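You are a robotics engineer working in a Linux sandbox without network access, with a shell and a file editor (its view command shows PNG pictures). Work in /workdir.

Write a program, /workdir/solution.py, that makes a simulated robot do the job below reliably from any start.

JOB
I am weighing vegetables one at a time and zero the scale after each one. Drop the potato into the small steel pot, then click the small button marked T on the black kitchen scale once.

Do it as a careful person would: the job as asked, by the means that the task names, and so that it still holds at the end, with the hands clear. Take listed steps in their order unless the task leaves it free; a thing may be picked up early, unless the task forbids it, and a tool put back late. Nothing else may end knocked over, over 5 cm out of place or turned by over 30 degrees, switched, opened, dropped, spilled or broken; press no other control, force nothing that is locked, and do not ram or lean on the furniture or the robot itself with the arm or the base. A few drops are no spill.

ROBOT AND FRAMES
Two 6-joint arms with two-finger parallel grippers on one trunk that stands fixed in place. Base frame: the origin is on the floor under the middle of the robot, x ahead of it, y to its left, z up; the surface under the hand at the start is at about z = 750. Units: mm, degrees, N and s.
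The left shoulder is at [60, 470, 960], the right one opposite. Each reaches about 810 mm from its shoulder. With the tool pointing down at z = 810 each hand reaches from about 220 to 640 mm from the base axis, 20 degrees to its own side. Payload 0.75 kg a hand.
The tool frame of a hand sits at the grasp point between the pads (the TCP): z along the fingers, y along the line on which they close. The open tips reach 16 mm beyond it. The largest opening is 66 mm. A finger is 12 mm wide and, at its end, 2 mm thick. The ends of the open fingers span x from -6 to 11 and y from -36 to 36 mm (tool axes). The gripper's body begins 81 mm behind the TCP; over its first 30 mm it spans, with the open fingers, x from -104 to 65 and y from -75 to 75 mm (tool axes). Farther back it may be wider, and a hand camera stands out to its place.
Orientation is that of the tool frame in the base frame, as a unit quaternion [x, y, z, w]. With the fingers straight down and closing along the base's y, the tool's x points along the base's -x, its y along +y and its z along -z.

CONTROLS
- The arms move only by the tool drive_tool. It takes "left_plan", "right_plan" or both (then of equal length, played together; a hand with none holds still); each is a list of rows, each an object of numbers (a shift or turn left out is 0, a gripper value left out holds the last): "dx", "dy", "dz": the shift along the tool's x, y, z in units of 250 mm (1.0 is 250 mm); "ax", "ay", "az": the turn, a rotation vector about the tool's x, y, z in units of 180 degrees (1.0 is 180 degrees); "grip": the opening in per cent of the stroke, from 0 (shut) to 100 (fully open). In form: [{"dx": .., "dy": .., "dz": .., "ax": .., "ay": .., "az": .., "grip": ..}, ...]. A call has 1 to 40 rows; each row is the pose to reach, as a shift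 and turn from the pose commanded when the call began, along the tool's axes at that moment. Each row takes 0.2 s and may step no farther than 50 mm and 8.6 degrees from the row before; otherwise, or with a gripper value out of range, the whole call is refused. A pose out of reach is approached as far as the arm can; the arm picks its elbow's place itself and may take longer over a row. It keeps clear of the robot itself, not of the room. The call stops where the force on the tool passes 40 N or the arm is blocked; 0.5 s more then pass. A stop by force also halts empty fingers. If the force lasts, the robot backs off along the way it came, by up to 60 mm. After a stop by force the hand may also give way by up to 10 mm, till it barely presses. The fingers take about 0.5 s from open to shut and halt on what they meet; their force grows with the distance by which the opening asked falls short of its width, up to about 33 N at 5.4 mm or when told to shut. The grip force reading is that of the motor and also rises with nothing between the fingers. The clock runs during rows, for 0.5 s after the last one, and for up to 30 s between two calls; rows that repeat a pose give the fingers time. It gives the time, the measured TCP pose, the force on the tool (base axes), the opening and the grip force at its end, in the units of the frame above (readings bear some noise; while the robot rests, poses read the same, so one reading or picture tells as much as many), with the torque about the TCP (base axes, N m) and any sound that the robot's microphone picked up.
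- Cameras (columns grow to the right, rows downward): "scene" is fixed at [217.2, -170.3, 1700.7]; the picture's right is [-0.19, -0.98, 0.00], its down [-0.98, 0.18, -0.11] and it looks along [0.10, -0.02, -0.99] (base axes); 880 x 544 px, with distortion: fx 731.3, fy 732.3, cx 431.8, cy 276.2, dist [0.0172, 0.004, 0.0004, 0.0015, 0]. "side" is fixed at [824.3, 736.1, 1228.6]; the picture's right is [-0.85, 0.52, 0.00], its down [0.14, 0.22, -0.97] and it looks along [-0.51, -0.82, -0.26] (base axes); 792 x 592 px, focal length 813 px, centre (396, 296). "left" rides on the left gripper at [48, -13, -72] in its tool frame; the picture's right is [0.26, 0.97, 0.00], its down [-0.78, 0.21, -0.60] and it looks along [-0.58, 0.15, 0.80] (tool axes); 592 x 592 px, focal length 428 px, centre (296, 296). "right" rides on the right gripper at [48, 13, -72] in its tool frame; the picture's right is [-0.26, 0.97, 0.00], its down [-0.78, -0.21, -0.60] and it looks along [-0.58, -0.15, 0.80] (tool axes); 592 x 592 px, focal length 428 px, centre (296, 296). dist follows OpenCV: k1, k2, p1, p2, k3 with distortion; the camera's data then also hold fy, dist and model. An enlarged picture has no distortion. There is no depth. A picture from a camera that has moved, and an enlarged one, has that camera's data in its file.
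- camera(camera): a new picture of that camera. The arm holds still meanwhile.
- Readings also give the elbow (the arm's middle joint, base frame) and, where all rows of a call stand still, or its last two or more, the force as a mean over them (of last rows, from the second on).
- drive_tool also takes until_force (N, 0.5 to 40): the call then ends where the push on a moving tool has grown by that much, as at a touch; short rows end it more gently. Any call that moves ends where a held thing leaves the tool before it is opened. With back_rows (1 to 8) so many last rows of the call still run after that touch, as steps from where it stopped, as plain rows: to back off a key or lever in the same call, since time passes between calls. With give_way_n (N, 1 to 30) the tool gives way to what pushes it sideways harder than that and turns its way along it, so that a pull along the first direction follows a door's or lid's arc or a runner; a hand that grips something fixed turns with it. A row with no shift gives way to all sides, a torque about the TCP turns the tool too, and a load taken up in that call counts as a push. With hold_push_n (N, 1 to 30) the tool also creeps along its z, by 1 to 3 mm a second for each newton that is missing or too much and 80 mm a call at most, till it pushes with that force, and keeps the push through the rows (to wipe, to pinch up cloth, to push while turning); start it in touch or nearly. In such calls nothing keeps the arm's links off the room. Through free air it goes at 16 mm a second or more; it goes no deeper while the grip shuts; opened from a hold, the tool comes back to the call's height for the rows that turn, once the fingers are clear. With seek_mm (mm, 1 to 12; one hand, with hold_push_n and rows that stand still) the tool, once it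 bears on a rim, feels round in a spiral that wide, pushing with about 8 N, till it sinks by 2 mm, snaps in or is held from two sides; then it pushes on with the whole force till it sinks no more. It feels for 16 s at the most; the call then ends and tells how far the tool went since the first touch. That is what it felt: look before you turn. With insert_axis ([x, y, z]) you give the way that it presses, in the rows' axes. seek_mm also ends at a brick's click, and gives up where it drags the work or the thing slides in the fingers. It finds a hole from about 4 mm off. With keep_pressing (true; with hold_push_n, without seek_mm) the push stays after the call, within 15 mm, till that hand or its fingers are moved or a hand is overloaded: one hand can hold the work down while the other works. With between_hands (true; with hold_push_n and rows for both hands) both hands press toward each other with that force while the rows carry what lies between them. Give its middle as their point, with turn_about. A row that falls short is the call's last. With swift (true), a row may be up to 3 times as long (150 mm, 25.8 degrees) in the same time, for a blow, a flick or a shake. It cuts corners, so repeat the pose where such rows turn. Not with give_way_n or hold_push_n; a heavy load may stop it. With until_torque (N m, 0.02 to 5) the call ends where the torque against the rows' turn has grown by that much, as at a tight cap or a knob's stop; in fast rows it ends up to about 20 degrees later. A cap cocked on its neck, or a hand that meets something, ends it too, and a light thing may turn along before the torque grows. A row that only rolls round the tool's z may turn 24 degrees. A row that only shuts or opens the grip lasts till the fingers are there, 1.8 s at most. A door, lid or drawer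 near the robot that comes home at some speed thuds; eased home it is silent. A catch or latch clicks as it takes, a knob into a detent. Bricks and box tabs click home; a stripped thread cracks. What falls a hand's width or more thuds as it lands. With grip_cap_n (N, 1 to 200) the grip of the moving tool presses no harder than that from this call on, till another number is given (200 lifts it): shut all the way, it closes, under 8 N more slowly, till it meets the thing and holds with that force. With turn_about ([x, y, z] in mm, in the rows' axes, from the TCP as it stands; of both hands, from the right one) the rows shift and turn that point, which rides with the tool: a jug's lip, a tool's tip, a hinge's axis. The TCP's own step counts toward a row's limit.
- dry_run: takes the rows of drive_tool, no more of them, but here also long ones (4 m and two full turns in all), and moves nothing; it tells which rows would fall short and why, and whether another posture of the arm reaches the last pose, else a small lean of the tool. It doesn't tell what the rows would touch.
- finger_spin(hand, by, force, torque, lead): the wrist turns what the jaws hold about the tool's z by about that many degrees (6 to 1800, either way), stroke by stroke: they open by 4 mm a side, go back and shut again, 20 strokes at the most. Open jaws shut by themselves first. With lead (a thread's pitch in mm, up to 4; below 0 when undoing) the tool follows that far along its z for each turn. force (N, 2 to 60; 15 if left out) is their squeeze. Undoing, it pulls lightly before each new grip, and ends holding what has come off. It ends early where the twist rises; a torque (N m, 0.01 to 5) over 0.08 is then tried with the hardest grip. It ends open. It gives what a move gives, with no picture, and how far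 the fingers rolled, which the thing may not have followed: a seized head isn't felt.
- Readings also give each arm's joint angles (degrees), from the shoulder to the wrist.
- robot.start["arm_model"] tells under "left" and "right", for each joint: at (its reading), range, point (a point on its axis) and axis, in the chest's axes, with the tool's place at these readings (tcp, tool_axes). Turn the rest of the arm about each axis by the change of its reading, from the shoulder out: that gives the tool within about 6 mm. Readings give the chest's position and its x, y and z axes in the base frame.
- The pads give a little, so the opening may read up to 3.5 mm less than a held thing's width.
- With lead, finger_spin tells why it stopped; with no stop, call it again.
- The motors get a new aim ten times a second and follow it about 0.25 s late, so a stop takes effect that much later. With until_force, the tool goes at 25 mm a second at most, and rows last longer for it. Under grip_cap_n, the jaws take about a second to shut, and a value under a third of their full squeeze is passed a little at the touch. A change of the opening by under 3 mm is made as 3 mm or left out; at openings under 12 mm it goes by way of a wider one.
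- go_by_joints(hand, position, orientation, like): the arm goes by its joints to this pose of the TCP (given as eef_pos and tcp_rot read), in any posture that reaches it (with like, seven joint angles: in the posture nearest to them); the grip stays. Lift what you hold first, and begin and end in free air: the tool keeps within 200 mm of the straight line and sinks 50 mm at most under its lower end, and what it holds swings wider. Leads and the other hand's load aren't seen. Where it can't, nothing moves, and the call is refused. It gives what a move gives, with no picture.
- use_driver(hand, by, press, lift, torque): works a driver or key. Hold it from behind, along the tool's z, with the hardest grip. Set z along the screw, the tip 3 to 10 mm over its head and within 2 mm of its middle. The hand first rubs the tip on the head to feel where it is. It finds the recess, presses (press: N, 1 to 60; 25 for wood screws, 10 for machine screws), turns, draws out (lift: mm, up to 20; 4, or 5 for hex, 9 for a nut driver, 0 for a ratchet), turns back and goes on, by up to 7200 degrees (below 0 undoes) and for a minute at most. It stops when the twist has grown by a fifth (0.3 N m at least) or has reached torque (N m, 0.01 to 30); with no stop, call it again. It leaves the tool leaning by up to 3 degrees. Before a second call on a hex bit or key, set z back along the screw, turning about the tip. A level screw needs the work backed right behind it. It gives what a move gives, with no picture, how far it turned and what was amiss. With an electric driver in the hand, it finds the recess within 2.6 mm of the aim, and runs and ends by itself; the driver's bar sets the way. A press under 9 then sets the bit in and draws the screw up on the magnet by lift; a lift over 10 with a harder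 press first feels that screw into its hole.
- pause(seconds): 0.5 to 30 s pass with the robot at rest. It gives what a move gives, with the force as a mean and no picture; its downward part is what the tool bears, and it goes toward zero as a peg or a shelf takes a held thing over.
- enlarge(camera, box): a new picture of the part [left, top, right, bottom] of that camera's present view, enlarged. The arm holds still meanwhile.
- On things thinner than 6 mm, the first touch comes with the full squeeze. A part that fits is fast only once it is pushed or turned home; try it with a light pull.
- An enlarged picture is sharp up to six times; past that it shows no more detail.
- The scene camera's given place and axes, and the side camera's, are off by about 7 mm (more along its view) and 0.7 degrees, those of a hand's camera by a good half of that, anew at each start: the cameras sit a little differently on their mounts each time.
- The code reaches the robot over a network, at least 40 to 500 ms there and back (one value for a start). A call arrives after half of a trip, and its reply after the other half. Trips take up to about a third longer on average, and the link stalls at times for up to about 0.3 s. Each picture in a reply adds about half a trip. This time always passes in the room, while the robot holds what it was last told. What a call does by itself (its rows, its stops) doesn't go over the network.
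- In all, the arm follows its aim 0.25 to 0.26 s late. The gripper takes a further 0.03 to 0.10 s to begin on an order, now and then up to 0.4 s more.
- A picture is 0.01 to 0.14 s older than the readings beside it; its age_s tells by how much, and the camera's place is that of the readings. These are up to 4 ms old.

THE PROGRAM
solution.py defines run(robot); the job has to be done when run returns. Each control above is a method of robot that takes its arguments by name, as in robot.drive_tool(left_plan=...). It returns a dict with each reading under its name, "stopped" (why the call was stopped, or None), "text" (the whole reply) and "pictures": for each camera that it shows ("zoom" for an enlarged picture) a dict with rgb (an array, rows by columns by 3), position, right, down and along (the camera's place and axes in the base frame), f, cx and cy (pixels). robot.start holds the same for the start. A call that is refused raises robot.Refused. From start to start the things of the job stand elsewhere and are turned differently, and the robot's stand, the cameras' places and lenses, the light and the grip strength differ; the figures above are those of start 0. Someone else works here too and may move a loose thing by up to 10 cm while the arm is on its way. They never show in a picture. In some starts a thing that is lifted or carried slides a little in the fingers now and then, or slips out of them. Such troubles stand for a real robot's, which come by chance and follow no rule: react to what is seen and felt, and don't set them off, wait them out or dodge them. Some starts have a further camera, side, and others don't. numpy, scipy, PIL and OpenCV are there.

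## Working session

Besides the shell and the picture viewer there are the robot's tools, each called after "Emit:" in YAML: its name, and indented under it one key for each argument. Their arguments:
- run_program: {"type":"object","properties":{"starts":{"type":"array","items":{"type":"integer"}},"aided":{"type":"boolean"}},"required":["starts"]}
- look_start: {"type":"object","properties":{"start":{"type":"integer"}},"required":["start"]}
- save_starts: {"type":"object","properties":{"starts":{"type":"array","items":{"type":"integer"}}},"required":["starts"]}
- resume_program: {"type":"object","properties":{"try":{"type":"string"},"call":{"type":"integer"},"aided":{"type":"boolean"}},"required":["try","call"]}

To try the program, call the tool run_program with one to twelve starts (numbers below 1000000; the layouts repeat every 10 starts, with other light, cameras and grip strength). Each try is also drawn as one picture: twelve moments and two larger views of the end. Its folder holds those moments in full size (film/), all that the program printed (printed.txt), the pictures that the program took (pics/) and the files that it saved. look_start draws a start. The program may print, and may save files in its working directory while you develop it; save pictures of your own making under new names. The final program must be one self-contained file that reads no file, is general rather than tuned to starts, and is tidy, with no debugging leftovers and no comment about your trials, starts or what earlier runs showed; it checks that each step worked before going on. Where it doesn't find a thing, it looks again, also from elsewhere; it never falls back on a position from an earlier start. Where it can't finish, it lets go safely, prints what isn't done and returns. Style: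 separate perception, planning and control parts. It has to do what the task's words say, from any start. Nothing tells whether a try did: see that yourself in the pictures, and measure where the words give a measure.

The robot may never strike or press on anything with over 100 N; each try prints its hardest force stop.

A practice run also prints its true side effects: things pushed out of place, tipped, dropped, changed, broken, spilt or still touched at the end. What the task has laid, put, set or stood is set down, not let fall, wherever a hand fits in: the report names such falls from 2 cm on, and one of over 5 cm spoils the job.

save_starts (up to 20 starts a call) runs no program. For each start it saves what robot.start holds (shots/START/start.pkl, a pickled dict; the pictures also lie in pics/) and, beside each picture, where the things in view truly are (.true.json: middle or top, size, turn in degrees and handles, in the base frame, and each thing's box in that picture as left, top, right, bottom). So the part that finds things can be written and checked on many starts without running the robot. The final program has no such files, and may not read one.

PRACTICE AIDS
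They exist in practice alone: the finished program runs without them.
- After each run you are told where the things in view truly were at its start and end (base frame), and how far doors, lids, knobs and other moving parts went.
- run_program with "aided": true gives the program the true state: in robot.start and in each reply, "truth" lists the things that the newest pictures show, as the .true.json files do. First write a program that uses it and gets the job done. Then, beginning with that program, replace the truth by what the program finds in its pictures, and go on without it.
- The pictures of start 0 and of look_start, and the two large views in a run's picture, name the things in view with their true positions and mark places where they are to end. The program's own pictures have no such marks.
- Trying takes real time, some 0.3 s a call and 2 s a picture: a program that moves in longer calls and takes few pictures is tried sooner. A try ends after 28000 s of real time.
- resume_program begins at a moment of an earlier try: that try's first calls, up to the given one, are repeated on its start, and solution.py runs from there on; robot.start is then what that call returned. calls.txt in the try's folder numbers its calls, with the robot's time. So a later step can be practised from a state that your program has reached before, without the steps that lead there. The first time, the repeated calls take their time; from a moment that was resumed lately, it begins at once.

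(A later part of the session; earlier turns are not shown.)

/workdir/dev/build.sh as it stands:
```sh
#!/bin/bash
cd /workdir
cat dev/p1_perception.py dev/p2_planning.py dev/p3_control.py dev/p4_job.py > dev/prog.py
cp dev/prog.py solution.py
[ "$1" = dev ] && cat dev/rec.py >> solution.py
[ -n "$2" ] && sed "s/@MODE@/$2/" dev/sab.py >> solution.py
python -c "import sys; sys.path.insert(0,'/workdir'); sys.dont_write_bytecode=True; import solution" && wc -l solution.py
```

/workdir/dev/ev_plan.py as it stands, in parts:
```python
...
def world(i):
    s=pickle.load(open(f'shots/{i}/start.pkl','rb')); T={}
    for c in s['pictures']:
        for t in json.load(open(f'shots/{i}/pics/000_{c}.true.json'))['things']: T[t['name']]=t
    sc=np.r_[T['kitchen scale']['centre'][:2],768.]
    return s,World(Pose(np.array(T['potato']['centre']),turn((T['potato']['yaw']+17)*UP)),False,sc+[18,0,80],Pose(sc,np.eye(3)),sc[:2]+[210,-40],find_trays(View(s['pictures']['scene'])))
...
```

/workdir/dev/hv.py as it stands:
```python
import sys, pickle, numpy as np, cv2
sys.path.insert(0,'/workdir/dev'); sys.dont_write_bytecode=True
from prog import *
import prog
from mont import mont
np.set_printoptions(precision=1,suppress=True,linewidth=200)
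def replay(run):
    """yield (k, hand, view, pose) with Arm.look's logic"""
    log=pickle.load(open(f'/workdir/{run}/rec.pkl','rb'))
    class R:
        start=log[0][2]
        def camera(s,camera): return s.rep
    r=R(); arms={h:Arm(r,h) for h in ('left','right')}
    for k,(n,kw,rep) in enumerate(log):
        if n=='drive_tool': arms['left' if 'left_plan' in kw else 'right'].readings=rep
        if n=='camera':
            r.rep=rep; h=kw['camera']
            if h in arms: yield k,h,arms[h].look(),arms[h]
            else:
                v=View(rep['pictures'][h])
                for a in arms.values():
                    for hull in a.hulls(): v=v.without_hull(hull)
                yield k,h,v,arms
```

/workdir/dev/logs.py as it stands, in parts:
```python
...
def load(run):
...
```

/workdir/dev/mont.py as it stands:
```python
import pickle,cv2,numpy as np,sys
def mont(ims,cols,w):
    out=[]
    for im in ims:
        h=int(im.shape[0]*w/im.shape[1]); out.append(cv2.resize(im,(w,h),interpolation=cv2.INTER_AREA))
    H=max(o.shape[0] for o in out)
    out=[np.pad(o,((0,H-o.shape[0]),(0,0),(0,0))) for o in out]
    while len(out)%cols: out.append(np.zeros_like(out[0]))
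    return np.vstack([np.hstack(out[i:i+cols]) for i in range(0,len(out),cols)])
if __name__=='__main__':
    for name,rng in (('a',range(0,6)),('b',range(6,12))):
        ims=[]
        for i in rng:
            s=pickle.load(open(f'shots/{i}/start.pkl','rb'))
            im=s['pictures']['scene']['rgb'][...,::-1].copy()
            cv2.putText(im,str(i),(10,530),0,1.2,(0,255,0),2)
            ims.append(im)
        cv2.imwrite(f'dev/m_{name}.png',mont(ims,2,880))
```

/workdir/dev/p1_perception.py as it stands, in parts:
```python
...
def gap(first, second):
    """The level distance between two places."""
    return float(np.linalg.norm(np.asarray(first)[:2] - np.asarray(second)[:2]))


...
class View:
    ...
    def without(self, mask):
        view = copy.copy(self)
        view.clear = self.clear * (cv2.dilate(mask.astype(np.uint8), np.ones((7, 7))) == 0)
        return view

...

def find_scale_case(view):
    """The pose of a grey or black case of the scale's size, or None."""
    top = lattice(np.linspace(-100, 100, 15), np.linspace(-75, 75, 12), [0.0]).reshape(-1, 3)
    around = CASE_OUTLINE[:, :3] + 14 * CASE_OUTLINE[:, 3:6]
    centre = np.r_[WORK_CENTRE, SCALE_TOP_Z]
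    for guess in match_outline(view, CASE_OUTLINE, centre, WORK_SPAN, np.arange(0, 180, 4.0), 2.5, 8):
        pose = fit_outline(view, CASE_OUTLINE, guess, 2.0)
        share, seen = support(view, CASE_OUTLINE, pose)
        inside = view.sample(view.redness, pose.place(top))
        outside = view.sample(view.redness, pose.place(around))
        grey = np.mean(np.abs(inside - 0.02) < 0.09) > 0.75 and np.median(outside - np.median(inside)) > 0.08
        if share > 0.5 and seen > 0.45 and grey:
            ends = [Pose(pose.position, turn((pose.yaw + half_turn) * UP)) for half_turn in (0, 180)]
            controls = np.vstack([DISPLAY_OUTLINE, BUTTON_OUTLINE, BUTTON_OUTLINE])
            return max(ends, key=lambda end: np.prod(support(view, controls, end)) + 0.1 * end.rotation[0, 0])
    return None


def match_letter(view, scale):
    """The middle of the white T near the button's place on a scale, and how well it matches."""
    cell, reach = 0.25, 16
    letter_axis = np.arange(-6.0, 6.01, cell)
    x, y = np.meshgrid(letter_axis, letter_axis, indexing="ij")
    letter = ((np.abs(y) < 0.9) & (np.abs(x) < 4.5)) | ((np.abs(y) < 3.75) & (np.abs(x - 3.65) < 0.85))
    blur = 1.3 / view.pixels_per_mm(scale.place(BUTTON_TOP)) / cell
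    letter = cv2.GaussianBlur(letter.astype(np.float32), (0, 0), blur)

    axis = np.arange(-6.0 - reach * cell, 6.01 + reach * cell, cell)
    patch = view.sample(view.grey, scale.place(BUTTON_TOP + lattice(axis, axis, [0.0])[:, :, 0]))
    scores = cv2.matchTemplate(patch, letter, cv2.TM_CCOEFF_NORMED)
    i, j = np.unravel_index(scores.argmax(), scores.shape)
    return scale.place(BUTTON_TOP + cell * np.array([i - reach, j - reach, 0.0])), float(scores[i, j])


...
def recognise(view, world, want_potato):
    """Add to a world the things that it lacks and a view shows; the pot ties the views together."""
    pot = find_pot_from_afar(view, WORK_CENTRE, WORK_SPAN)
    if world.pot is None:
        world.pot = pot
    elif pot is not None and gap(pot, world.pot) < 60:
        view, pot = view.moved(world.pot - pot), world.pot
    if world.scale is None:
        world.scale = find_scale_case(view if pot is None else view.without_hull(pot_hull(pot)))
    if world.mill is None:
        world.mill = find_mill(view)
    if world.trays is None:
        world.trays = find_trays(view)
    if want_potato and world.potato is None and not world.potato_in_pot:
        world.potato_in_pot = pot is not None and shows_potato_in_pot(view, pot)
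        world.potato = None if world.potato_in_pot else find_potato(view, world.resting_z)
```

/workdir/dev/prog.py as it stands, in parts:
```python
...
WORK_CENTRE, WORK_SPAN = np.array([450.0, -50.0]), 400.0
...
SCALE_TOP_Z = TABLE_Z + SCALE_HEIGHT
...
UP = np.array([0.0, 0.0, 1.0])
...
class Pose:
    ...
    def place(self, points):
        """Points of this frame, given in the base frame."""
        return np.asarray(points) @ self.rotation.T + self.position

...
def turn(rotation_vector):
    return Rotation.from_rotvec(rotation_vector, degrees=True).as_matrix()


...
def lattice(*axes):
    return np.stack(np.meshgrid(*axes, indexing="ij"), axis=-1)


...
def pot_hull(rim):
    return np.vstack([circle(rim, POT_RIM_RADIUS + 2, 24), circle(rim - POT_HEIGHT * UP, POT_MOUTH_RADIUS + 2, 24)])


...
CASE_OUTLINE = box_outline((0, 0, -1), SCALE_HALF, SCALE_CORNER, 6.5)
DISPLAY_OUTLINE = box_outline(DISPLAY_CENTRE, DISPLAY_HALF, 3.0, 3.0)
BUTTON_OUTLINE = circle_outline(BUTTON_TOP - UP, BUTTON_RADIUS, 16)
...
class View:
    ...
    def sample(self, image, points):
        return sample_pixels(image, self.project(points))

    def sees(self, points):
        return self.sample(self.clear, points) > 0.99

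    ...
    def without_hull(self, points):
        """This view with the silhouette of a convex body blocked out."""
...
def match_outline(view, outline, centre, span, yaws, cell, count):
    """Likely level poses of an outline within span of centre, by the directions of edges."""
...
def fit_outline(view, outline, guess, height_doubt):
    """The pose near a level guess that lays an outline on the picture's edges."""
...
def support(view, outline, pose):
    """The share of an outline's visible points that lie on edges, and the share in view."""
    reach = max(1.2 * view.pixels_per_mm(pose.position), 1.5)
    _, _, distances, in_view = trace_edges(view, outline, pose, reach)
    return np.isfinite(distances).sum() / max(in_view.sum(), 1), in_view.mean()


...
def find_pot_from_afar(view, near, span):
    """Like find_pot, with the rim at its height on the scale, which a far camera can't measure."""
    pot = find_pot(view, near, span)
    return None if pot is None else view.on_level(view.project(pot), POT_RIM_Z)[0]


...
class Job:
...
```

View /workdir/dev/v.png

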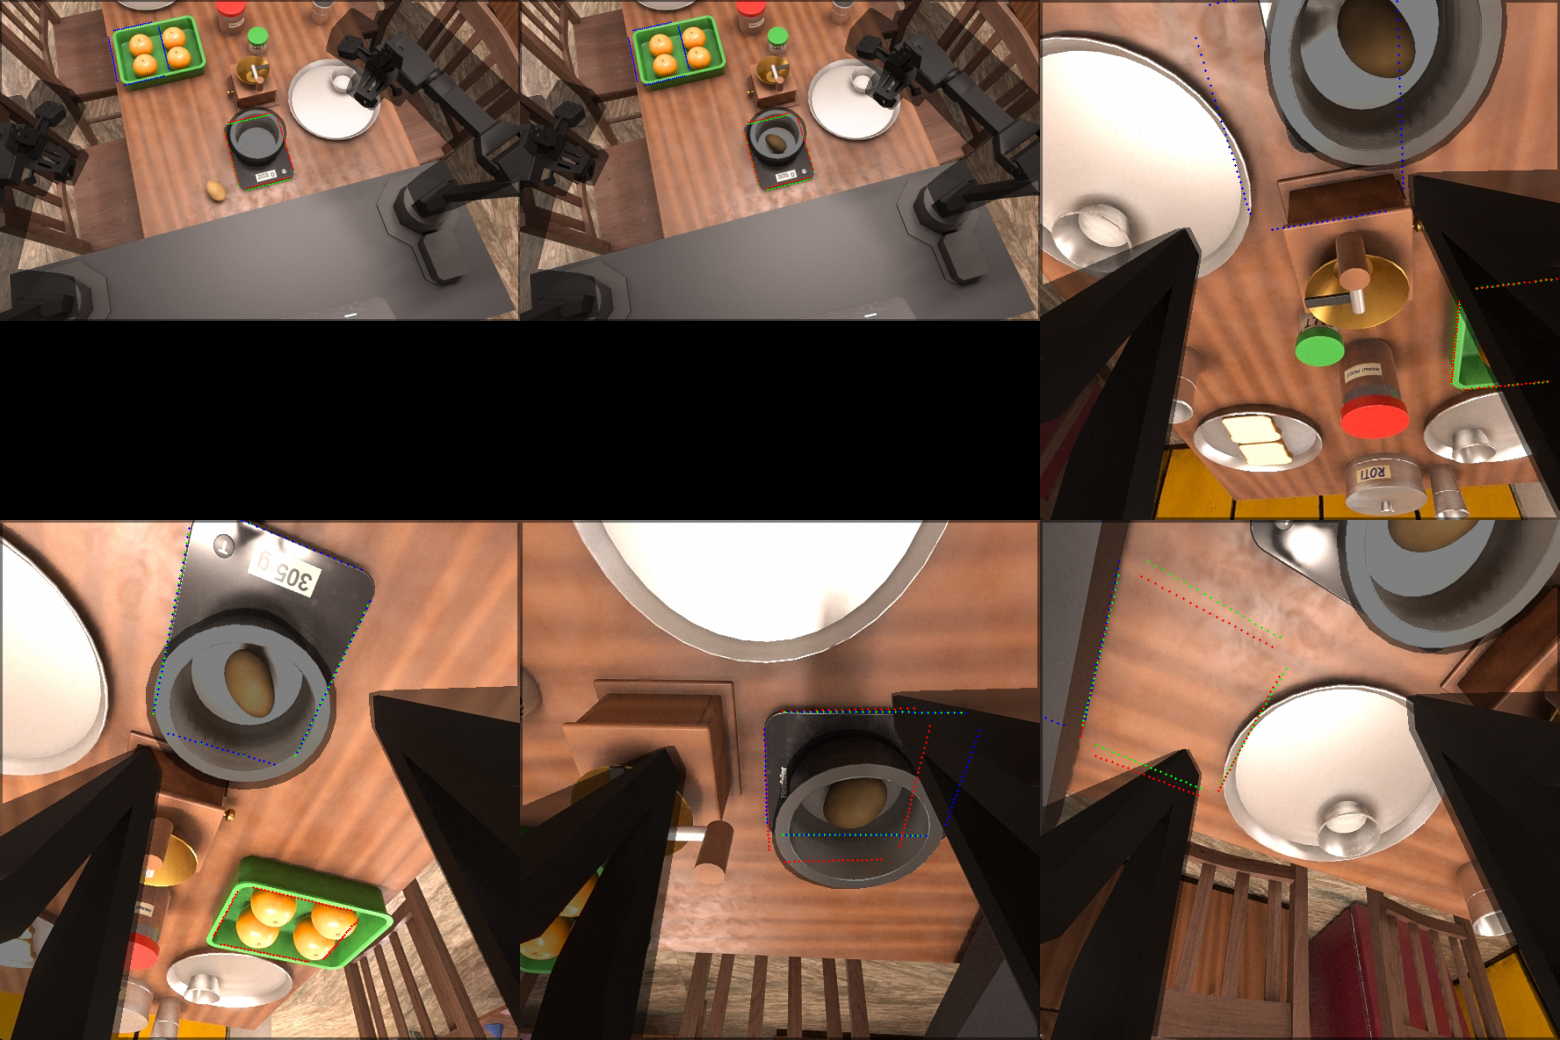

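```bash
cd /workdir; cat dev/ev_scene.py; cat > dev/ev_case2.py <<'E'
import sys,glob,os,re; sys.path.insert(0,'/workdir/dev'); sys.dont_write_bytecode=True
from hv import *
C={0:(420,-160),8:(420,-160),1:(370,-110),2:(370,-110),3:(370,-110),4:(420,-60),5:(470,-160),6:(420,-110),7:(420,-110),9:(420,-110)}
top = lattice(np.linspace(-100, 100, 15), np.linspace(-75, 75, 12), [0.0]).reshape(-1, 3)
around = CASE_OUTLINE[:, :3] + 14 * CASE_OUTLINE[:, 3:6]
rows=[]
runs=sorted(r for p in sys.argv[2:] for r in glob.glob(p) if os.path.exists(r+'/rec.pkl'))
for run in runs:
    c=np.array(C[int(re.search(r'start(\d+)',run).group(1))%10])
    views=[(k,h,v,a.pose if h!='scene' else None) for k,h,v,a in replay(run) if k<80 and (h=='scene' or a.pose.position[2]>915)]
    sc=[x for x in views if x[1]=='scene']; hd=[x for x in views if x[1]!='scene']
    for k,h,v,pose0 in sc[:1]+sc[1:][-1:]+(hd if '014_start51' in run else hd[-2:]):
        pot=find_pot_from_afar(v,WORK_CENTRE,WORK_SPAN)
        if pot is not None: v=v.without_hull(pot_hull(pot))
        for n,guess in enumerate(match_outline(v, CASE_OUTLINE, np.r_[WORK_CENTRE, SCALE_TOP_Z], WORK_SPAN, np.arange(0, 180, 4.0), 2.5, 8)):
            pose = fit_outline(v, CASE_OUTLINE, guess, 2.0)
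            share, seen = support(v, CASE_OUTLINE, pose)
            a,b=pose.place(top),pose.place(around); a=a[v.sees(a)]; b=b[v.sees(b)]
            if len(a)<3 or len(b)<3: continue
            ends = [Pose(pose.position, turn((pose.yaw + t) * UP)) for t in (0, 180)]
            rows.append(dict(run=run,k=k,h=h,n=n,pos=pose.position,yaw=pose.yaw,off=np.linalg.norm(pose.position[:2]-c),share=share,seen=seen,ri=v.sample(v.redness,a),ro=v.sample(v.redness,b),gi=v.sample(v.grey,a),go=v.sample(v.grey,b),
              disp=[support(v,DISPLAY_OUTLINE,e) for e in ends],btn=[support(v,BUTTON_OUTLINE,e) for e in ends]))
pickle.dump(rows,open(sys.argv[1],'wb'))
E
(timeout 560 python dev/ev_case2.py /tmp/case_a.pkl 'runs/008*' 'runs/009*' 'runs/014*' & timeout 560 python dev/ev_case2.py /tmp/case_b.pkl 'runs/010*' 'runs/011*' 'runs/007*' 'runs/006*'; wait); ls -la /tmp/case_*
```

```text
import sys,json,pickle,time; sys.path.insert(0,'dev'); sys.dont_write_bytecode=True
from prog import *
np.set_printoptions(precision=1,suppress=True,linewidth=200)
for i in map(int,sys.argv[1:]):
    s=pickle.load(open(f'shots/{i}/start.pkl','rb')); T={}
    for c in s['pictures']:
        for t in json.load(open(f'shots/{i}/pics/000_{c}.true.json'))['things']: T[t['name']]=t
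    t0=time.time(); v=View(s['pictures']['scene'])
    for h in ('left','right'):
        class R: start=s
        for hull in Arm(R,h).hulls(): v=v.without_hull(hull)
    pot=find_pot(v,np.r_[WORK_CENTRE,POT_RIM_Z],WORK_SPAN); t1=time.time()
    sc=find_scale_case(v if pot is None else v.without_hull(pot_hull(pot))); t2=time.time()
    po=find_potato(v,lambda p:772.); mill=find_mill(v)
    print(i,'pot',None if pot is None else (pot-T['small steel pot']['centre']-[0,0,40],np.round(support(v,LIP_OUTLINE,Pose(pot,np.eye(3))),2)*10),'scale',sc and ((sc.position-T['kitchen scale']['centre'])[:2],round(sc.yaw,1)),
      'potato',None if po is None else (po.position-T['potato']['centre'],round((po.yaw-T['potato']['yaw']+90)%180-90)),'mill',None if mill is None else mill-np.array(T['kitchen scale']['centre'][:2])-[210,-40],'t %.1f %.1f'%(t1-t0,t2-t1))
-rw-r--r-- 1 agent agent 1458868 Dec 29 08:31 /tmp/case_a.pkl
-rw-r--r-- 1 agent agent 1185323 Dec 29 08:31 /tmp/case_b.pkl
```

```bash
cd /workdir; cat > /tmp/an.py <<'E'
import pickle,numpy as np,collections
np.set_printoptions(precision=2,suppress=True,linewidth=200)
R=pickle.load(open('/tmp/case_a.pkl','rb'))+pickle.load(open('/tmp/case_b.pkl','rb'))
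for r in R:
    r['true']=r['off']<45 and abs((r['yaw']+90)%180-90)<9
    m=np.median(r['ri']); r['mi']=m; r['even']=np.mean(abs(r['ri']-m)<0.09); r['diff']=np.median(r['ro'])-m
    r['dark']=np.median(r['gi'])/np.median(r['go']); r['gi20']=np.percentile(r['gi'],20)
    r['d']=max(a*b for a,b in r['disp']); r['ds']=max(a*(b>0.5) for a,b in r['disp'])
    r['wood']=np.mean(r['ro']-m>0.06)
for cam in ('scene','hand'):
    S=[r for r in R if (r['h']=='scene')==(cam=='scene')]
    V={(r['run'],r['k']) for r in S}
    T=[r for r in S if r['true']]
    print(cam,len(V),'views; with true cand',len({(r['run'],r['k']) for r in T}))
    for f in ('share','seen','mi','even','diff','dark','wood','d','ds'):
        print('  ',f,np.percentile([r[f] for r in T],[0,2,10,50,90,98,100]))
    F=[r for r in S if not r['true'] and r['share']>0.5 and r['seen']>0.3 and abs(r['mi']-0.04)<0.14 and r['diff']>0.04]
    print(' false',len(F))
    for r in F[:40]: print('    ',r['run'][5:],r['k'],r['n'],r['pos'][:2].round(),round(r['yaw']),'off %.0f'%r['off'],*['%s %.2f'%(f,r[f]) for f in ('share','seen','mi','even','diff','dark','wood','d')])
E
python /tmp/an.py
```

```text
scene 97 views; with true cand 83
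   share [0.44 0.59 0.66 0.97 1.   1.   1.  ]
   seen [0.28 0.35 0.46 0.64 0.83 1.   1.  ]
   mi [-0.07 -0.03 -0.01  0.02  0.06  0.1   0.21]
   even [0.54 0.76 0.86 1.   1.   1.   1.  ]
   diff [0.   0.13 0.15 0.17 0.19 0.21 0.24]
   dark [0.41 0.46 0.52 0.73 1.43 1.64 1.65]
   wood [0.17 0.78 0.91 1.   1.   1.   1.  ]
   d [0.   0.   0.   0.46 1.   1.   1.  ]
   ds [0.   0.   0.   0.52 1.   1.   1.  ]
 false 61
     008_start24 46 3 [466. -44.] 1 off 49 share 0.62 seen 0.80 mi 0.01 even 0.72 diff 0.15 dark 1.16 wood 0.79 d 0.08
     008_start25 3 6 [283. 321.] 83 off 516 share 0.65 seen 0.88 mi 0.11 even 0.99 diff 0.10 dark 1.31 wood 0.57 d 0.29
     008_start30 3 2 [254. 320.] 90 off 508 share 0.67 seen 1.00 mi 0.13 even 1.00 diff 0.09 dark 1.93 wood 0.50 d 0.50
     008_start30 41 3 [254. 320.] 90 off 508 share 0.65 seen 1.00 mi 0.13 even 1.00 diff 0.09 dark 1.89 wood 0.50 d 0.48
     009_start35 3 2 [249. 331.] 89 off 539 share 0.73 seen 0.96 mi 0.05 even 0.99 diff 0.08 dark 1.85 wood 0.52 d 0.46
     009_start35 3 7 [ 437. -126.] 91 off 48 share 0.73 seen 0.67 mi -0.05 even 0.54 diff 0.17 dark 0.95 wood 1.00 d 0.19
     009_start35 67 0 [249. 331.] 88 off 538 share 0.70 seen 0.96 mi 0.05 even 0.99 diff 0.08 dark 1.84 wood 0.51 d 0.54
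     014_start50 3 1 [260. 313.] 90 off 500 share 0.78 seen 1.00 mi 0.15 even 1.00 diff 0.07 dark 1.72 wood 0.50 d 0.50
     014_start50 3 4 [758. 283.] 1 off 557 share 0.76 seen 0.47 mi 0.14 even 0.74 diff 0.17 dark 1.51 wood 0.73 d 0.17
     014_start50 47 0 [260. 313.] 90 off 499 share 0.81 seen 1.00 mi 0.15 even 1.00 diff 0.07 dark 1.72 wood 0.50 d 0.48
     014_start50 47 3 [757. 283.] 1 off 557 share 0.78 seen 0.47 mi 0.14 even 0.74 diff 0.17 dark 1.53 wood 0.73 d 0.29
     014_start50 47 7 [261. 323.] 90 off 509 share 0.72 seen 1.00 mi 0.15 even 0.99 diff 0.09 dark 1.73 wood 0.50 d 0.42
     006_start21 3 5 [ 288. -125.] 180 off 84 share 0.58 seen 0.76 mi 0.09 even 0.62 diff 0.09 dark 1.11 wood 0.73 d 0.10
     006_start21 3 6 [ 288. -129.] 1 off 84 share 0.64 seen 0.76 mi 0.09 even 0.56 diff 0.09 dark 1.08 wood 0.73 d 0.10
     006_start25 3 6 [283. 320.] 82 off 515 share 0.63 seen 0.88 mi 0.11 even 0.99 diff 0.10 dark 1.31 wood 0.57 d 0.27
     006_start25 30 7 [284. 318.] 84 off 513 share 0.62 seen 0.89 mi 0.12 even 0.99 diff 0.11 dark 1.23 wood 0.55 d 0.31
     007_start25 3 6 [284. 321.] 83 off 516 share 0.59 seen 0.88 mi 0.12 even 0.99 diff 0.10 dark 1.31 wood 0.57 d 0.27
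     007_start25 66 7 [282. 319.] 82 off 514 share 0.56 seen 0.89 mi 0.12 even 0.99 diff 0.11 dark 1.29 wood 0.56 d 0.38
     007_start27 3 1 [824. 145.] 90 off 478 share 0.85 seen 0.48 mi -0.00 even 0.23 diff 0.22 dark 1.60 wood 0.67 d 0.12
     007_start27 3 4 [824. 159.] 90 off 485 share 0.83 seen 0.47 mi -0.01 even 0.20 diff 0.23 dark 1.56 wood 0.67 d 0.15
     007_start27 3 5 [824. 127.] 90 off 468 share 0.77 seen 0.48 mi 0.01 even 0.28 diff 0.20 dark 1.58 wood 0.65 d 0.15
     007_start27 3 6 [823. 121.] 90 off 465 share 0.71 seen 0.50 mi 0.00 even 0.26 diff 0.22 dark 1.57 wood 0.70 d 0.29
     007_start27 78 2 [824. 145.] 90 off 477 share 0.85 seen 0.48 mi -0.01 even 0.24 diff 0.22 dark 1.60 wood 0.67 d 0.10
     007_start27 78 5 [824. 160.] 90 off 485 share 0.85 seen 0.47 mi -0.01 even 0.23 diff 0.23 dark 1.55 wood 0.67 d 0.12
     007_start27 78 6 [824. 127.] 90 off 468 share 0.77 seen 0.49 mi 0.01 even 0.30 diff 0.21 dark 1.58 wood 0.65 d 0.13
     007_start27 78 7 [823. 121.] 90 off 465 share 0.71 seen 0.50 mi -0.00 even 0.28 diff 0.22 dark 1.57 wood 0.70 d 0.27
     010_start41 3 4 [ 314. -118.] 0 off 57 share 0.80 seen 0.78 mi 0.01 even 0.57 diff 0.16 dark 0.85 wood 0.73 d 0.21
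     010_start41 3 5 [ 314. -118.] 180 off 57 share 0.78 seen 0.78 mi 0.01 even 0.58 diff 0.16 dark 0.85 wood 0.73 d 0.21
     010_start43 3 3 [ 429. -106.] -2 off 59 share 0.70 seen 0.83 mi 0.04 even 0.54 diff 0.17 dark 0.72 wood 0.76 d 0.38
     010_start43 3 6 [ 302. -102.] 179 off 68 share 0.76 seen 0.76 mi 0.07 even 0.61 diff 0.12 dark 1.04 wood 0.73 d 0.17
     010_start43 3 7 [ 421. -105.] 179 off 52 share 0.68 seen 0.82 mi 0.03 even 0.64 diff 0.18 dark 0.60 wood 0.76 d 0.10
     010_start44 3 7 [466. -70.] -1 off 47 share 0.71 seen 0.81 mi 0.06 even 0.70 diff 0.19 dark 0.65 wood 0.75 d 0.17
     010_start45 3 6 [ 494. -167.] 90 off 25 share 0.64 seen 0.80 mi 0.04 even 0.72 diff 0.12 dark 0.92 wood 0.83 d 0.04
     010_start45 3 7 [ 448. -167.] 91 off 24 share 0.66 seen 0.74 mi 0.05 even 0.72 diff 0.19 dark 0.51 wood 0.95 d 0.06
     010_start45 69 4 [ 447. -175.] 91 off 27 share 0.81 seen 0.49 mi 0.04 even 0.89 diff 0.17 dark 0.49 wood 0.94 d 0.06
     010_start45 69 6 [ 494. -174.] 90 off 28 share 0.68 seen 0.67 mi 0.04 even 0.69 diff 0.13 dark 1.01 wood 0.80 d 0.12
     010_start46 41 5 [ 393. -123.] 90 off 30 share 1.00 seen 0.34 mi 0.03 even 1.00 diff 0.16 dark 0.67 wood 1.00 d 0.02
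     010_start47 3 2 [815. 109.] 91 off 452 share 0.88 seen 0.43 mi 0.01 even 0.08 diff 0.36 dark 1.21 wood 0.74 d 0.13
     010_start47 3 3 [815. 147.] 91 off 471 share 0.84 seen 0.45 mi -0.07 even 0.06 diff 0.45 dark 1.19 wood 0.80 d 0.13
     010_start47 3 5 [815. 135.] 90 off 465 share 0.79 seen 0.44 mi -0.01 even 0.07 diff 0.39 dark 1.19 wood 0.70 d 0.17
hand 117 views; with true cand 91
   share [0.45 0.6  0.7  0.93 1.   1.   1.  ]
   seen [0.26 0.33 0.4  0.51 0.55 0.57 0.71]
   mi [0.   0.01 0.02 0.05 0.08 0.12 0.13]
   even [0.52 0.73 0.88 1.   1.   1.   1.  ]
   diff [0.01 0.19 0.21 0.23 0.26 0.28 0.3 ]
   dark [0.35 0.4  0.42 0.45 0.48 0.57 1.04]
   wood [0.43 0.58 1.   1.   1.   1.   1.  ]
   d [0.   0.   0.1  0.34 0.77 0.91 1.  ]
   ds [0.   0.   0.   0.35 0.77 0.91 1.  ]
 false 189
     008_start24 39 2 [402. -31.] 87 off 34 share 0.89 seen 0.46 mi 0.04 even 0.98 diff 0.23 dark 0.44 wood 1.00 d 0.19
     008_start24 51 3 [403. -30.] 87 off 35 share 0.93 seen 0.47 mi 0.04 even 0.97 diff 0.22 dark 0.45 wood 1.00 d 0.23
     008_start24 51 4 [393. -29.] 87 off 41 share 0.55 seen 0.45 mi 0.04 even 0.89 diff 0.23 dark 0.42 wood 1.00 d 0.21
     008_start25 73 2 [534. 305.] 72 off 470 share 1.00 seen 0.31 mi 0.16 even 1.00 diff 0.20 dark 1.80 wood 0.93 d 0.00
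     008_start25 73 4 [535. 306.] 72 off 470 share 1.00 seen 0.31 mi 0.16 even 1.00 diff 0.20 dark 1.79 wood 0.93 d 0.00
     008_start25 73 7 [543. 332.] 72 off 498 share 1.00 seen 0.32 mi 0.16 even 1.00 diff 0.19 dark 1.52 wood 1.00 d 0.00
     008_start28 41 3 [ 388. -130.] 90 off 44 share 0.93 seen 0.46 mi 0.05 even 0.98 diff 0.21 dark 0.42 wood 1.00 d 0.10
     008_start28 41 7 [ 383. -130.] 90 off 47 share 0.88 seen 0.43 mi 0.05 even 0.97 diff 0.21 dark 0.41 wood 1.00 d 0.06
     008_start28 52 3 [ 387. -130.] 90 off 44 share 0.95 seen 0.45 mi 0.04 even 0.94 diff 0.21 dark 0.43 wood 1.00 d 0.08
     008_start28 52 6 [ 383. -130.] 90 off 47 share 0.93 seen 0.44 mi 0.05 even 0.95 diff 0.21 dark 0.42 wood 1.00 d 0.10
     008_start30 35 2 [ 400. -140.] 85 off 29 share 0.85 seen 0.48 mi 0.05 even 0.89 diff 0.23 dark 0.47 wood 1.00 d 0.08
     008_start30 35 6 [ 395. -139.] 85 off 32 share 0.83 seen 0.48 mi 0.05 even 0.84 diff 0.24 dark 0.46 wood 1.00 d 0.17
     008_start30 46 2 [ 398. -139.] 85 off 30 share 0.87 seen 0.48 mi 0.05 even 0.90 diff 0.24 dark 0.47 wood 1.00 d 0.17
     008_start30 46 4 [ 395. -139.] 85 off 32 share 0.87 seen 0.47 mi 0.05 even 0.83 diff 0.25 dark 0.47 wood 1.00 d 0.10
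     008_start31 45 2 [345. -96.] 86 off 29 share 0.93 seen 0.47 mi 0.07 even 0.91 diff 0.21 dark 0.44 wood 1.00 d 0.12
     008_start31 45 4 [340. -95.] 86 off 34 share 0.80 seen 0.46 mi 0.06 even 0.93 diff 0.23 dark 0.44 wood 1.00 d 0.17
     008_start31 58 3 [343. -95.] 85 off 31 share 0.91 seen 0.47 mi 0.07 even 0.89 diff 0.22 dark 0.45 wood 1.00 d 0.10
     008_start31 58 5 [340. -95.] 86 off 34 share 0.89 seen 0.47 mi 0.07 even 0.88 diff 0.23 dark 0.44 wood 1.00 d 0.15
     008_start32 67 1 [346. -77.] 88 off 41 share 0.91 seen 0.44 mi 0.06 even 1.00 diff 0.23 dark 0.47 wood 1.00 d 0.10
     008_start32 78 2 [347. -77.] 88 off 40 share 0.84 seen 0.44 mi 0.06 even 0.99 diff 0.22 dark 0.44 wood 1.00 d 0.21
     008_start33 36 2 [ 350. -100.] 88 off 23 share 0.91 seen 0.47 mi 0.06 even 0.88 diff 0.23 dark 0.46 wood 1.00 d 0.12
     008_start33 36 3 [849. 161.] 2 off 551 share 0.81 seen 1.00 mi 0.01 even 0.30 diff 0.07 dark 1.10 wood 0.54 d 0.54
     008_start33 36 6 [847. 168.] 176 off 552 share 0.72 seen 1.00 mi 0.01 even 0.27 diff 0.11 dark 1.21 wood 0.57 d 0.67
     008_start33 36 7 [345. -99.] 88 off 27 share 0.85 seen 0.47 mi 0.07 even 0.84 diff 0.23 dark 0.46 wood 1.00 d 0.17
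     008_start33 47 3 [ 350. -100.] 88 off 23 share 0.89 seen 0.48 mi 0.06 even 0.89 diff 0.22 dark 0.46 wood 1.00 d 0.06
     008_start33 47 4 [852. 162.] 2 off 553 share 0.74 seen 1.00 mi 0.02 even 0.28 diff 0.07 dark 1.10 wood 0.50 d 0.50
     008_start33 47 5 [849. 169.] 176 off 554 share 0.76 seen 1.00 mi 0.01 even 0.23 diff 0.11 dark 1.25 wood 0.57 d 0.62
     009_start26 36 1 [393. -87.] 92 off 35 share 0.89 seen 0.46 mi 0.03 even 0.98 diff 0.22 dark 0.45 wood 1.00 d 0.02
     009_start26 36 7 [384. -88.] 92 off 42 share 0.53 seen 0.41 mi 0.03 even 0.94 diff 0.24 dark 0.45 wood 1.00 d 0.04
     009_start26 47 1 [393. -88.] 92 off 35 share 0.93 seen 0.46 mi 0.03 even 0.95 diff 0.23 dark 0.42 wood 1.00 d 0.08
     009_start29 31 2 [398. -90.] 89 off 30 share 0.91 seen 0.48 mi 0.03 even 0.92 diff 0.21 dark 0.46 wood 1.00 d 0.08
     009_start29 42 2 [398. -90.] 89 off 29 share 0.83 seen 0.49 mi 0.03 even 0.91 diff 0.21 dark 0.46 wood 1.00 d 0.13
     009_start34 38 3 [403. -31.] 86 off 33 share 0.88 seen 0.49 mi 0.07 even 0.95 diff 0.24 dark 0.49 wood 1.00 d 0.31
     009_start34 38 4 [399. -31.] 87 off 35 share 0.89 seen 0.48 mi 0.07 even 0.93 diff 0.25 dark 0.48 wood 1.00 d 0.31
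     009_start34 49 3 [403. -30.] 87 off 34 share 0.90 seen 0.49 mi 0.08 even 0.87 diff 0.24 dark 0.45 wood 1.00 d 0.19
     009_start34 49 7 [394. -30.] 87 off 40 share 0.62 seen 0.48 mi 0.08 even 0.78 diff 0.24 dark 0.41 wood 1.00 d 0.31
     009_start35 59 1 [ 441. -129.] 93 off 42 share 0.87 seen 0.47 mi 0.08 even 0.90 diff 0.24 dark 0.44 wood 1.00 d 0.12
     009_start35 59 7 [ 438. -129.] 93 off 44 share 0.85 seen 0.47 mi 0.08 even 0.85 diff 0.24 dark 0.45 wood 1.00 d 0.12
     009_start35 72 2 [ 442. -129.] 92 off 42 share 0.88 seen 0.49 mi 0.09 even 0.82 diff 0.25 dark 0.42 wood 1.00 d 0.17
     009_start35 72 3 [ 437. -129.] 93 off 45 share 0.85 seen 0.49 mi 0.09 even 0.82 diff 0.25 dark 0.41 wood 1.00 d 0.15
```

```bash
cd /workdir; python - <<'E'
p='dev/p1_perception.py'; s=open(p).read()
a=s.index("def find_scale_case(view):"); b=s.index("def match_letter(view, scale):")
new='''def shows_grey_case(view, pose):
    """Whether the visible part of a case's top is an even grey or black, with redder wood round it."""
    top = lattice(np.linspace(-100, 100, 15), np.linspace(-75, 75, 12), [0.0]).reshape(-1, 3)
    around = CASE_OUTLINE[:, :3] + 14 * CASE_OUTLINE[:, 3:6]
    inside, outside = (view.sample(view.redness, points)[view.sees(points)]
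                       for points in (pose.place(top), pose.place(around)))
    if min(len(inside), len(outside)) < 15:
        return False
    tone = np.median(inside)
    even, framed = np.mean(np.abs(inside - tone) < 0.09), np.mean(outside > tone + 0.06)
    return abs(tone - 0.04) < 0.14 and even > 0.7 and framed > 0.7


def find_scale_case(view):
    """The pose of a case of the scale's size and colour, or None; the controls tell its ends apart."""
    controls = np.vstack([DISPLAY_OUTLINE, BUTTON_OUTLINE, BUTTON_OUTLINE])
    centre = np.r_[WORK_CENTRE, SCALE_TOP_Z]
    best, best_merit = None, 0.0
    for guess in match_outline(view, CASE_OUTLINE, centre, WORK_SPAN, np.arange(0, 180, 4.0), 2.5, 12):
        case = fit_outline(view, CASE_OUTLINE, guess, 2.0)
        share, seen = support(view, CASE_OUTLINE, case)
        if share > 0.5 and seen > 0.4 and shows_grey_case(view, case):
            for half_turn in (0, 180):
                pose = Pose(case.position, turn((case.yaw + half_turn) * UP))
                merit = share * seen + 0.5 * np.prod(support(view, controls, pose)) + 0.1 * pose.rotation[0, 0]
                if merit > best_merit:
                    best, best_merit = pose, merit
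    return best


'''
open(p,'w').write(s[:a]+new+s[b:])
E
cat >> dev/sab.py <<'E'
if _MODE == "blind":
    _sv = Job.scene_view
    def _blind(s):
        v = _sv(s); return v.without(np.ones(v.grey.shape, bool))
    Job.scene_view = _blind
E
dev/build.sh dev blind
cat > dev/ev_case3.py <<'E'
import sys,glob,os,re; sys.path.insert(0,'/workdir/dev'); sys.dont_write_bytecode=True
from hv import *
C={0:(420,-160),8:(420,-160),1:(370,-110),2:(370,-110),3:(370,-110),4:(420,-60),5:(470,-160),6:(420,-110),7:(420,-110),9:(420,-110)}
runs=sorted(r for p in sys.argv[1:] for r in glob.glob(p) if os.path.exists(r+'/rec.pkl'))
for run in runs:
    c=np.array(C[int(re.search(r'start(\d+)',run).group(1))%10])
    views=[(k,h,v) for k,h,v,a in replay(run) if k<80 and (h=='scene' or a.pose.position[2]>915)]
    sc=[x for x in views if x[1]=='scene']; hd=[x for x in views if x[1]!='scene']
    out=[]
    for k,h,v in sc[:1]+sc[1:][-1:]+(hd[3:11] if '014_start51' in run else hd[:1]+hd[-1:]):
        pot=find_pot_from_afar(v,WORK_CENTRE,WORK_SPAN)
        if pot is not None: v=v.without_hull(pot_hull(pot))
        s=find_scale_case(v)
        bad=s is not None and (gap(s.position,c)>45 or abs(s.yaw)>9)
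        out.append(f"{k}{h[0]}:"+('-' if s is None else '%s(%d,%d,%d)'%('BAD' if bad else '',*(s.position[:2]-c),s.yaw)))
    print(run[5:],*out,flush=True)
E
(timeout 570 python dev/ev_case3.py 'runs/008*' 'runs/009*' 'runs/014*' >/tmp/a.txt & timeout 570 python dev/ev_case3.py 'runs/010*' 'runs/011*' 'runs/007*' 'runs/006*' >/tmp/b.txt; wait); cat /tmp/a.txt /tmp/b.txt
```

```text
1564 solution.py
008_start24 3s:(-1,15,0) 46s:(-2,15,0) 5r:- 51r:(6,3,-3)
008_start25 3s:(11,-8,0) 78s:- 5l:- 77r:-
008_start26 3s:(-12,-9,0) 78s:(-12,-9,0) 6r:- 73r:-
008_start28 3s:(6,-12,0) 47s:- 6r:(-4,6,1) 52r:(-6,5,0)
008_start29 3s:(-1,7,0) 78s:(-1,7,0) 26r:- 76r:-
008_start30 3s:(-1,-6,0) 41s:(-3,-6,0) 5r:- 46r:(1,-6,-4)
008_start31 3s:(-4,-2,0) 51s:(-4,-2,0) 12r:- 58r:(-3,-12,-4)
008_start32 3s:(-25,-5,0) 73s:(-25,-6,0) 13l:- 78r:(0,7,-1)
008_start33 3s:(-12,-8,0) 42s:- 6r:- 47r:(4,-15,-1)
008_start5 3s:(-7,7,0) 73s:(-7,7,0) 5l:- 77l:-
009_start26 3s:(-12,-9,0) 42s:(-13,-9,0) 6r:- 47r:(-1,-1,2)
009_start29 3s:(-1,7,0) 37s:- 5r:(2,-9,-2) 42r:(4,-5,0)
009_start34 3s:(-9,-9,0) 44s:(-9,-9,0) 5r:- 49r:(6,3,-3)
009_start35 3s:(-7,6,0) 67s:- 5r:(1,9,2) 72r:(0,7,3)
009_start36 3s:(0,2,0) 36s:(0,2,0) 6r:- 41r:(0,-1,1)
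009_start37 3s:(1,-5,0) 67s:- 5l:- 72r:(5,5,5)
009_start38 3s:(-1,5,0) 44s:- 6r:(-3,6,1) 49r:(-7,8,0)
009_start39 3s:(-11,0,0) 11s:(-12,0,0) 5r:- 49r:(6,-4,0)
009_start40 3s:(2,-1,0) 36s:- 5r:- 41r:(0,-5,-4)
009_start5 3s:(-7,7,0) 74s:(-7,7,0) 5l:- 79r:(2,16,3)
014_start34 3s:(-9,-9,0) 61s:(-9,-9,0) 5r:BAD(56,-1,-4) 66r:(5,4,-3)
014_start36 3s:(0,1,0) 50s:(0,2,0) 6r:- 55r:(1,-1,1)
014_start38 3s:(-1,5,0) 54s:- 6r:(-3,7,1) 59r:(-8,8,0)
014_start50 3s:(0,-17,0) 47s:BAD(337,442,0) 5r:- 52r:(0,-5,-4)
014_start51 3s:(-7,8,0) 76s:(-7,8,0) 24r:- 26r:- 31r:- 33r:- 38r:- 41r:(-14,-11,-3) 44l:(14,18,0) 46r:-
006_start20 3s:(-5,-5,0) 72s:(-5,-5,0) 5r:(15,0,-5) 78r:-
006_start21 3s:(-4,-15,0) 39s:- 19r:- 46r:(-3,-14,-4)
006_start25 3s:(11,-8,0) 30s:(11,-8,0) 5r:- 32r:-
007_start22 3s:(-9,-4,1) 61s:- 30r:- 68r:(1,7,-1)
007_start23 3s:(-14,10,0) 41s:(-15,19,-3) 5r:- 48r:(3,-16,-2)
007_start24 3s:(-1,15,0) 62s:(-1,15,0) 5r:- 60l:(2,0,0)
007_start25 3s:(11,-8,0) 66s:(11,-7,0) 5l:- 69l:-
007_start27 3s:(0,20,0) 78s:(0,20,0) 5r:- 77r:-
010_start41 3s:(17,-8,0) 38s:- 5r:- 43r:(-3,-12,-4)
010_start42 3s:(-6,-6,0) 54s:- 5l:- 74r:(0,9,-1)
010_start43 3s:(14,5,-1) 37s:- 5r:- 42r:(5,-15,-1)
010_start44 3s:(8,-8,-1) 72s:- 5r:- 77r:(5,2,-3)
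010_start45 3s:(0,10,0) 69s:(0,10,0) 5l:- 74r:(-1,6,3)
010_start46 3s:(-1,12,0) 41s:(-8,12,0) 6r:- 47r:(-1,0,1)
010_start47 3s:(1,2,1) 65s:(-1,2,0) 5r:- 70r:(4,6,6)
010_start48 3s:(10,15,0) 47s:- 6r:(-3,6,1) 52r:(-6,8,0)
010_start49 3s:(0,-3,0) 40s:- 5r:(2,-9,-2) 45r:(6,-4,0)
010_start5 3s:(-7,7,0) 61s:(-7,7,0) 5l:- 66r:(-3,8,3)
010_start50 3s:(0,-17,0) 43s:BAD(337,442,0) 5r:- 48r:(-1,-5,-4)
010_start51 3s:(-7,8,0) 39s:(-8,7,0) 5r:- 44r:(-6,-11,-4)
011_start40 3s:(2,-1,0) 59s:- 5r:- 64r:(-1,-9,-4)
011_start41 3s:(17,-8,0) 77s:- 5r:- 74r:(0,-19,-5)
011_start43 3s:(14,5,-1) 67s:(15,5,-1) 5r:- 72r:(11,-15,-2)
011_start46 3s:(-1,12,0) 5r:- 5r:-
```

```bash
cd /workdir; python - <<'E'
p='dev/p1_perception.py'; s=open(p).read()
s=s.replace('''def find_scale_case(view):
    """The pose of a case of the scale's size and colour, or None; the controls tell its ends apart."""
    controls = np.vstack([DISPLAY_OUTLINE, BUTTON_OUTLINE, BUTTON_OUTLINE])
    centre = np.r_[WORK_CENTRE, SCALE_TOP_Z]
    best, best_merit = None, 0.0
    for guess in match_outline(view, CASE_OUTLINE, centre, WORK_SPAN, np.arange(0, 180, 4.0), 2.5, 12):
''','''def find_scale_case(view, pot):
    """The pose of the scale under or beside the pot, or None; the controls tell its ends apart."""
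    view, centre = view.without_hull(pot_hull(pot)), np.r_[pot[:2], SCALE_TOP_Z]
    controls = np.vstack([DISPLAY_OUTLINE, BUTTON_OUTLINE, BUTTON_OUTLINE])
    best, best_merit = None, 0.0
    for guess in match_outline(view, CASE_OUTLINE, centre, 230, np.arange(0, 180, 4.0), 2.5, 12):
''')
s=s.replace("even > 0.7 and framed > 0.7","even > 0.75 and framed > 0.75")
s=s.replace('''    if world.scale is None:
        world.scale = find_scale_case(view if pot is None else view.without_hull(pot_hull(pot)))
''','''    if world.scale is None and world.pot is not None:
        world.scale = find_scale_case(view, world.pot)
''')
open(p,'w').write(s)
p='dev/ev_case3.py'; s=open(p).read()
s=s.replace('''        if pot is not None: v=v.without_hull(pot_hull(pot))
        s=find_scale_case(v)''','''        s=find_scale_case(v,np.r_[c+[18,0],848.] if pot is None else pot)''')
open(p,'w').write(s)
E
dev/build.sh dev blind
(timeout 570 python dev/ev_case3.py 'runs/008*' 'runs/009*' 'runs/014*' >/tmp/a.txt & timeout 570 python dev/ev_case3.py 'runs/010*' 'runs/011*' 'runs/007*' 'runs/006*' >/tmp/b.txt; wait); cat /tmp/a.txt /tmp/b.txt | grep -c " 3s:("; cat /tmp/a.txt /tmp/b.txt | wc -l; cat /tmp/a.txt /tmp/b.txt | grep "BAD\|3s:-\|start51"
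```

```text
1564 solution.py
49
49
014_start51 3s:(-7,8,0) 76s:(-7,8,0) 24r:- 26r:- 31r:- 33r:(0,-9,-5) 38r:- 41r:(-14,-11,-3) 44l:(12,12,0) 46r:-
010_start51 3s:(-7,8,0) 39s:(-9,7,0) 5r:- 44r:(-6,-11,-4)
```

Emit:
run_program:
  starts: [51,45,50,44]

```text
start 51: the program ran to its end; ended at 183 s after 96 calls; force stops 2, the hardest at 52 N; side effects: none; picture: runs/015_start51/film.png
truly, at the start (base frame, mm): potato middle [278.0, 43.0, 772.0], turned 5.0 degrees; small steel pot middle [388.0, -110.0, 808.0], turned -90.0 degrees; kitchen scale tare button middle [284.0, -165.0, 769.0], slid to -0.0 (shut 0.0, open 2.0); spice mill crank middle [516.0, -150.0, 909.0], turned to 0.0 degrees (shut 0.0, open 360.0); kitchen scale middle [370.0, -110.0, 759.0], turned -90.0 degrees; box spice mill middle [580.0, -150.0, 816.0], turned 180.0 degrees; spice mill drawer middle [580.0, -128.0, 774.0], slid to 0.0 (shut 0.0, open 70.0); steel plate middle [480.0, -390.0, 762.0], turned 102.0 degrees
truly, at the end (base frame, mm): potato middle [383.0, -109.0, 794.0], turned 23.0 degrees; small steel pot middle [388.0, -110.0, 808.0], turned -90.0 degrees; kitchen scale tare button middle [284.0, -165.0, 769.0], slid to -0.0 (shut 0.0, open 2.0); spice mill crank middle [516.0, -150.0, 909.0], turned to 0.0 degrees (shut 0.0, open 360.0); steel plate middle [480.0, -390.0, 762.0], turned 102.0 degrees; steel bowl middle [530.0, -440.0, 773.0], turned 157.0 degrees; kitchen scale middle [370.0, -110.0, 759.0], turned -90.0 degrees; box spice mill middle [580.0, -150.0, 816.0], turned 180.0 degrees; spice mill drawer middle [580.0, -128.0, 774.0], slid to 0.0 (shut 0.0, open 70.0)
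truly, parts that move: kitchen scale tare button slides from 0 (shut) to 2 (open) mm: -0 at the start, -0 to 2 on the way, -0 at the end; spice mill crank turns from 0 (shut) to 360 (open) degrees: 0 at the start, 0 to 0 on the way, 0 at the end; spice mill drawer slides from 0 (shut) to 70 (open) mm: 0 at the start, 0 to 0 on the way, 0 at the end
Looking again: the potato is off its expected place.
  [51] t=90.1 right rows=3 pos=[294.5, -164.9, 785.7] F=[0.6, 0.6, 0.4] open=0.0 heard=None stop=stopped in row 3 (right hand): the force on the tool 
Looking again: the right arm was stopped on its way.
Looking again: the potato, the pot or the scale is nowhere to be seen.
  [92] t=175.4 right rows=10 pos=[297.3, -163.4, 785.6] F=[-0.1, 0.4, 0.8] open=0.0 heard=None stop=stopped in row 3 (right hand): the force on the to
Done: the potato is in the pot and the T button was clicked once.

start 45: the program ran to its end; ended at 188 s after 96 calls; force stops 0; side effects: none; picture: runs/015_start45/film.png
truly, at the start (base frame, mm): potato middle [568.0, -3.0, 772.0], turned 173.0 degrees; small steel pot middle [488.0, -160.0, 808.0], turned -90.0 degrees; kitchen scale tare button middle [384.0, -215.0, 769.0], slid to -0.0 (shut 0.0, open 2.0); spice mill crank middle [616.0, -200.0, 909.0], turned to 0.0 degrees (shut 0.0, open 360.0); kitchen scale middle [470.0, -160.0, 759.0], turned -90.0 degrees
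truly, at the end (base frame, mm): potato middle [490.0, -153.0, 795.0], turned 80.0 degrees; small steel pot middle [488.0, -160.0, 808.0], turned -90.0 degrees; kitchen scale tare button middle [384.0, -215.0, 769.0], slid to -0.0 (shut 0.0, open 2.0); spice mill crank middle [616.0, -200.0, 909.0], turned to 0.0 degrees (shut 0.0, open 360.0); kitchen scale middle [470.0, -160.0, 759.0], turned -90.0 degrees; steel plate middle [580.0, -440.0, 762.0], turned 102.0 degrees; steel bowl middle [630.0, -490.0, 773.0], turned 157.0 degrees
truly, parts that move: kitchen scale tare button slides from 0 (shut) to 2 (open) mm: -0 at the start, -0 to -0 on the way, -0 at the end; spice mill crank turns from 0 (shut) to 360 (open) degrees: 0 at the start, 0 to 0 on the way, 0 at the end; spice mill drawer slides from 0 (shut) to 70 (open) mm: 0 at the start, 0 to 0 on the way, 0 at the end
Looking again: the potato is off its expected place.
Done: the potato is in the pot and the T button was clicked once.

start 50: the program ran to its end; ended at 93 s after 47 calls; force stops 0; side effects: none; picture: runs/015_start50/film.png
truly, at the start (base frame, mm): potato middle [404.0, -23.0, 772.0], turned -170.0 degrees; small steel pot middle [438.0, -160.0, 808.0], turned -90.0 degrees; kitchen scale tare button middle [334.0, -215.0, 769.0], slid to -0.0 (shut 0.0, open 2.0); kitchen scale middle [420.0, -160.0, 759.0], turned -90.0 degrees; spice mill crank middle [566.0, -200.0, 909.0], turned to 0.0 degrees (shut 0.0, open 360.0)
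truly, at the end (base frame, mm): potato middle [442.0, -180.0, 795.0], turned -138.0 degrees; small steel pot middle [438.0, -160.0, 808.0], turned -90.0 degrees; kitchen scale tare button middle [334.0, -215.0, 769.0], slid to -0.0 (shut 0.0, open 2.0); spice mill crank middle [566.0, -200.0, 909.0], turned to 0.0 degrees (shut 0.0, open 360.0); steel plate middle [530.0, -440.0, 762.0], turned 102.0 degrees; kitchen scale middle [420.0, -160.0, 759.0], turned -90.0 degrees; steel bowl middle [580.0, -490.0, 773.0], turned 157.0 degrees; box spice mill middle [630.0, -200.0, 816.0], turned 180.0 degrees
truly, parts that move: kitchen scale tare button slides from 0 (shut) to 2 (open) mm: -0 at the start, -0 to -0 on the way, -0 at the end; spice mill crank turns from 0 (shut) to 360 (open) degrees: 0 at the start, 0 to 0 on the way, 0 at the end; spice mill drawer slides from 0 (shut) to 70 (open) mm: 0 at the start, 0 to 0 on the way, 0 at the end
Done: the potato is in the pot and the T button was clicked once.

start 44: the program ran to its end; ended at 140 s after 75 calls; force stops 0; side effects: none; picture: runs/015_start44/film.png
truly, at the start (base frame, mm): potato middle [369.0, 92.0, 772.0], turned -73.0 degrees; small steel pot middle [438.0, -60.0, 808.0], turned -90.0 degrees; kitchen scale tare button middle [334.0, -115.0, 769.0], slid to -0.0 (shut 0.0, open 2.0); spice mill crank middle [566.0, -100.0, 909.0], turned to 0.0 degrees (shut 0.0, open 360.0); kitchen scale middle [420.0, -60.0, 759.0], turned -90.0 degrees; steel plate middle [530.0, -340.0, 762.0], turned 102.0 degrees; box spice mill middle [630.0, -100.0, 816.0], turned 180.0 degrees; spice mill drawer middle [630.0, -78.0, 774.0], slid to 0.0 (shut 0.0, open 70.0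)
truly, at the end (base frame, mm): potato middle [461.0, -52.0, 795.0], turned -72.0 degrees; small steel pot middle [438.0, -60.0, 808.0], turned -90.0 degrees; kitchen scale tare button middle [334.0, -115.0, 769.0], slid to -0.0 (shut 0.0, open 2.0); steel plate middle [530.0, -340.0, 762.0], turned 102.0 degrees; steel bowl middle [580.0, -390.0, 773.0], turned 157.0 degrees; spice mill crank middle [566.0, -100.0, 909.0], turned to 0.0 degrees (shut 0.0, open 360.0); kitchen scale middle [420.0, -60.0, 759.0], turned -90.0 degrees
truly, parts that move: kitchen scale tare button slides from 0 (shut) to 2 (open) mm: -0 at the start, -0 to -0 on the way, -0 at the end; spice mill crank turns from 0 (shut) to 360 (open) degrees: 0 at the start, 0 to 0 on the way, 0 at the end; spice mill drawer slides from 0 (shut) to 70 (open) mm: 0 at the start, 0 to 0 on the way, 0 at the end
Done: the potato is in the pot and the T button was clicked once.
```

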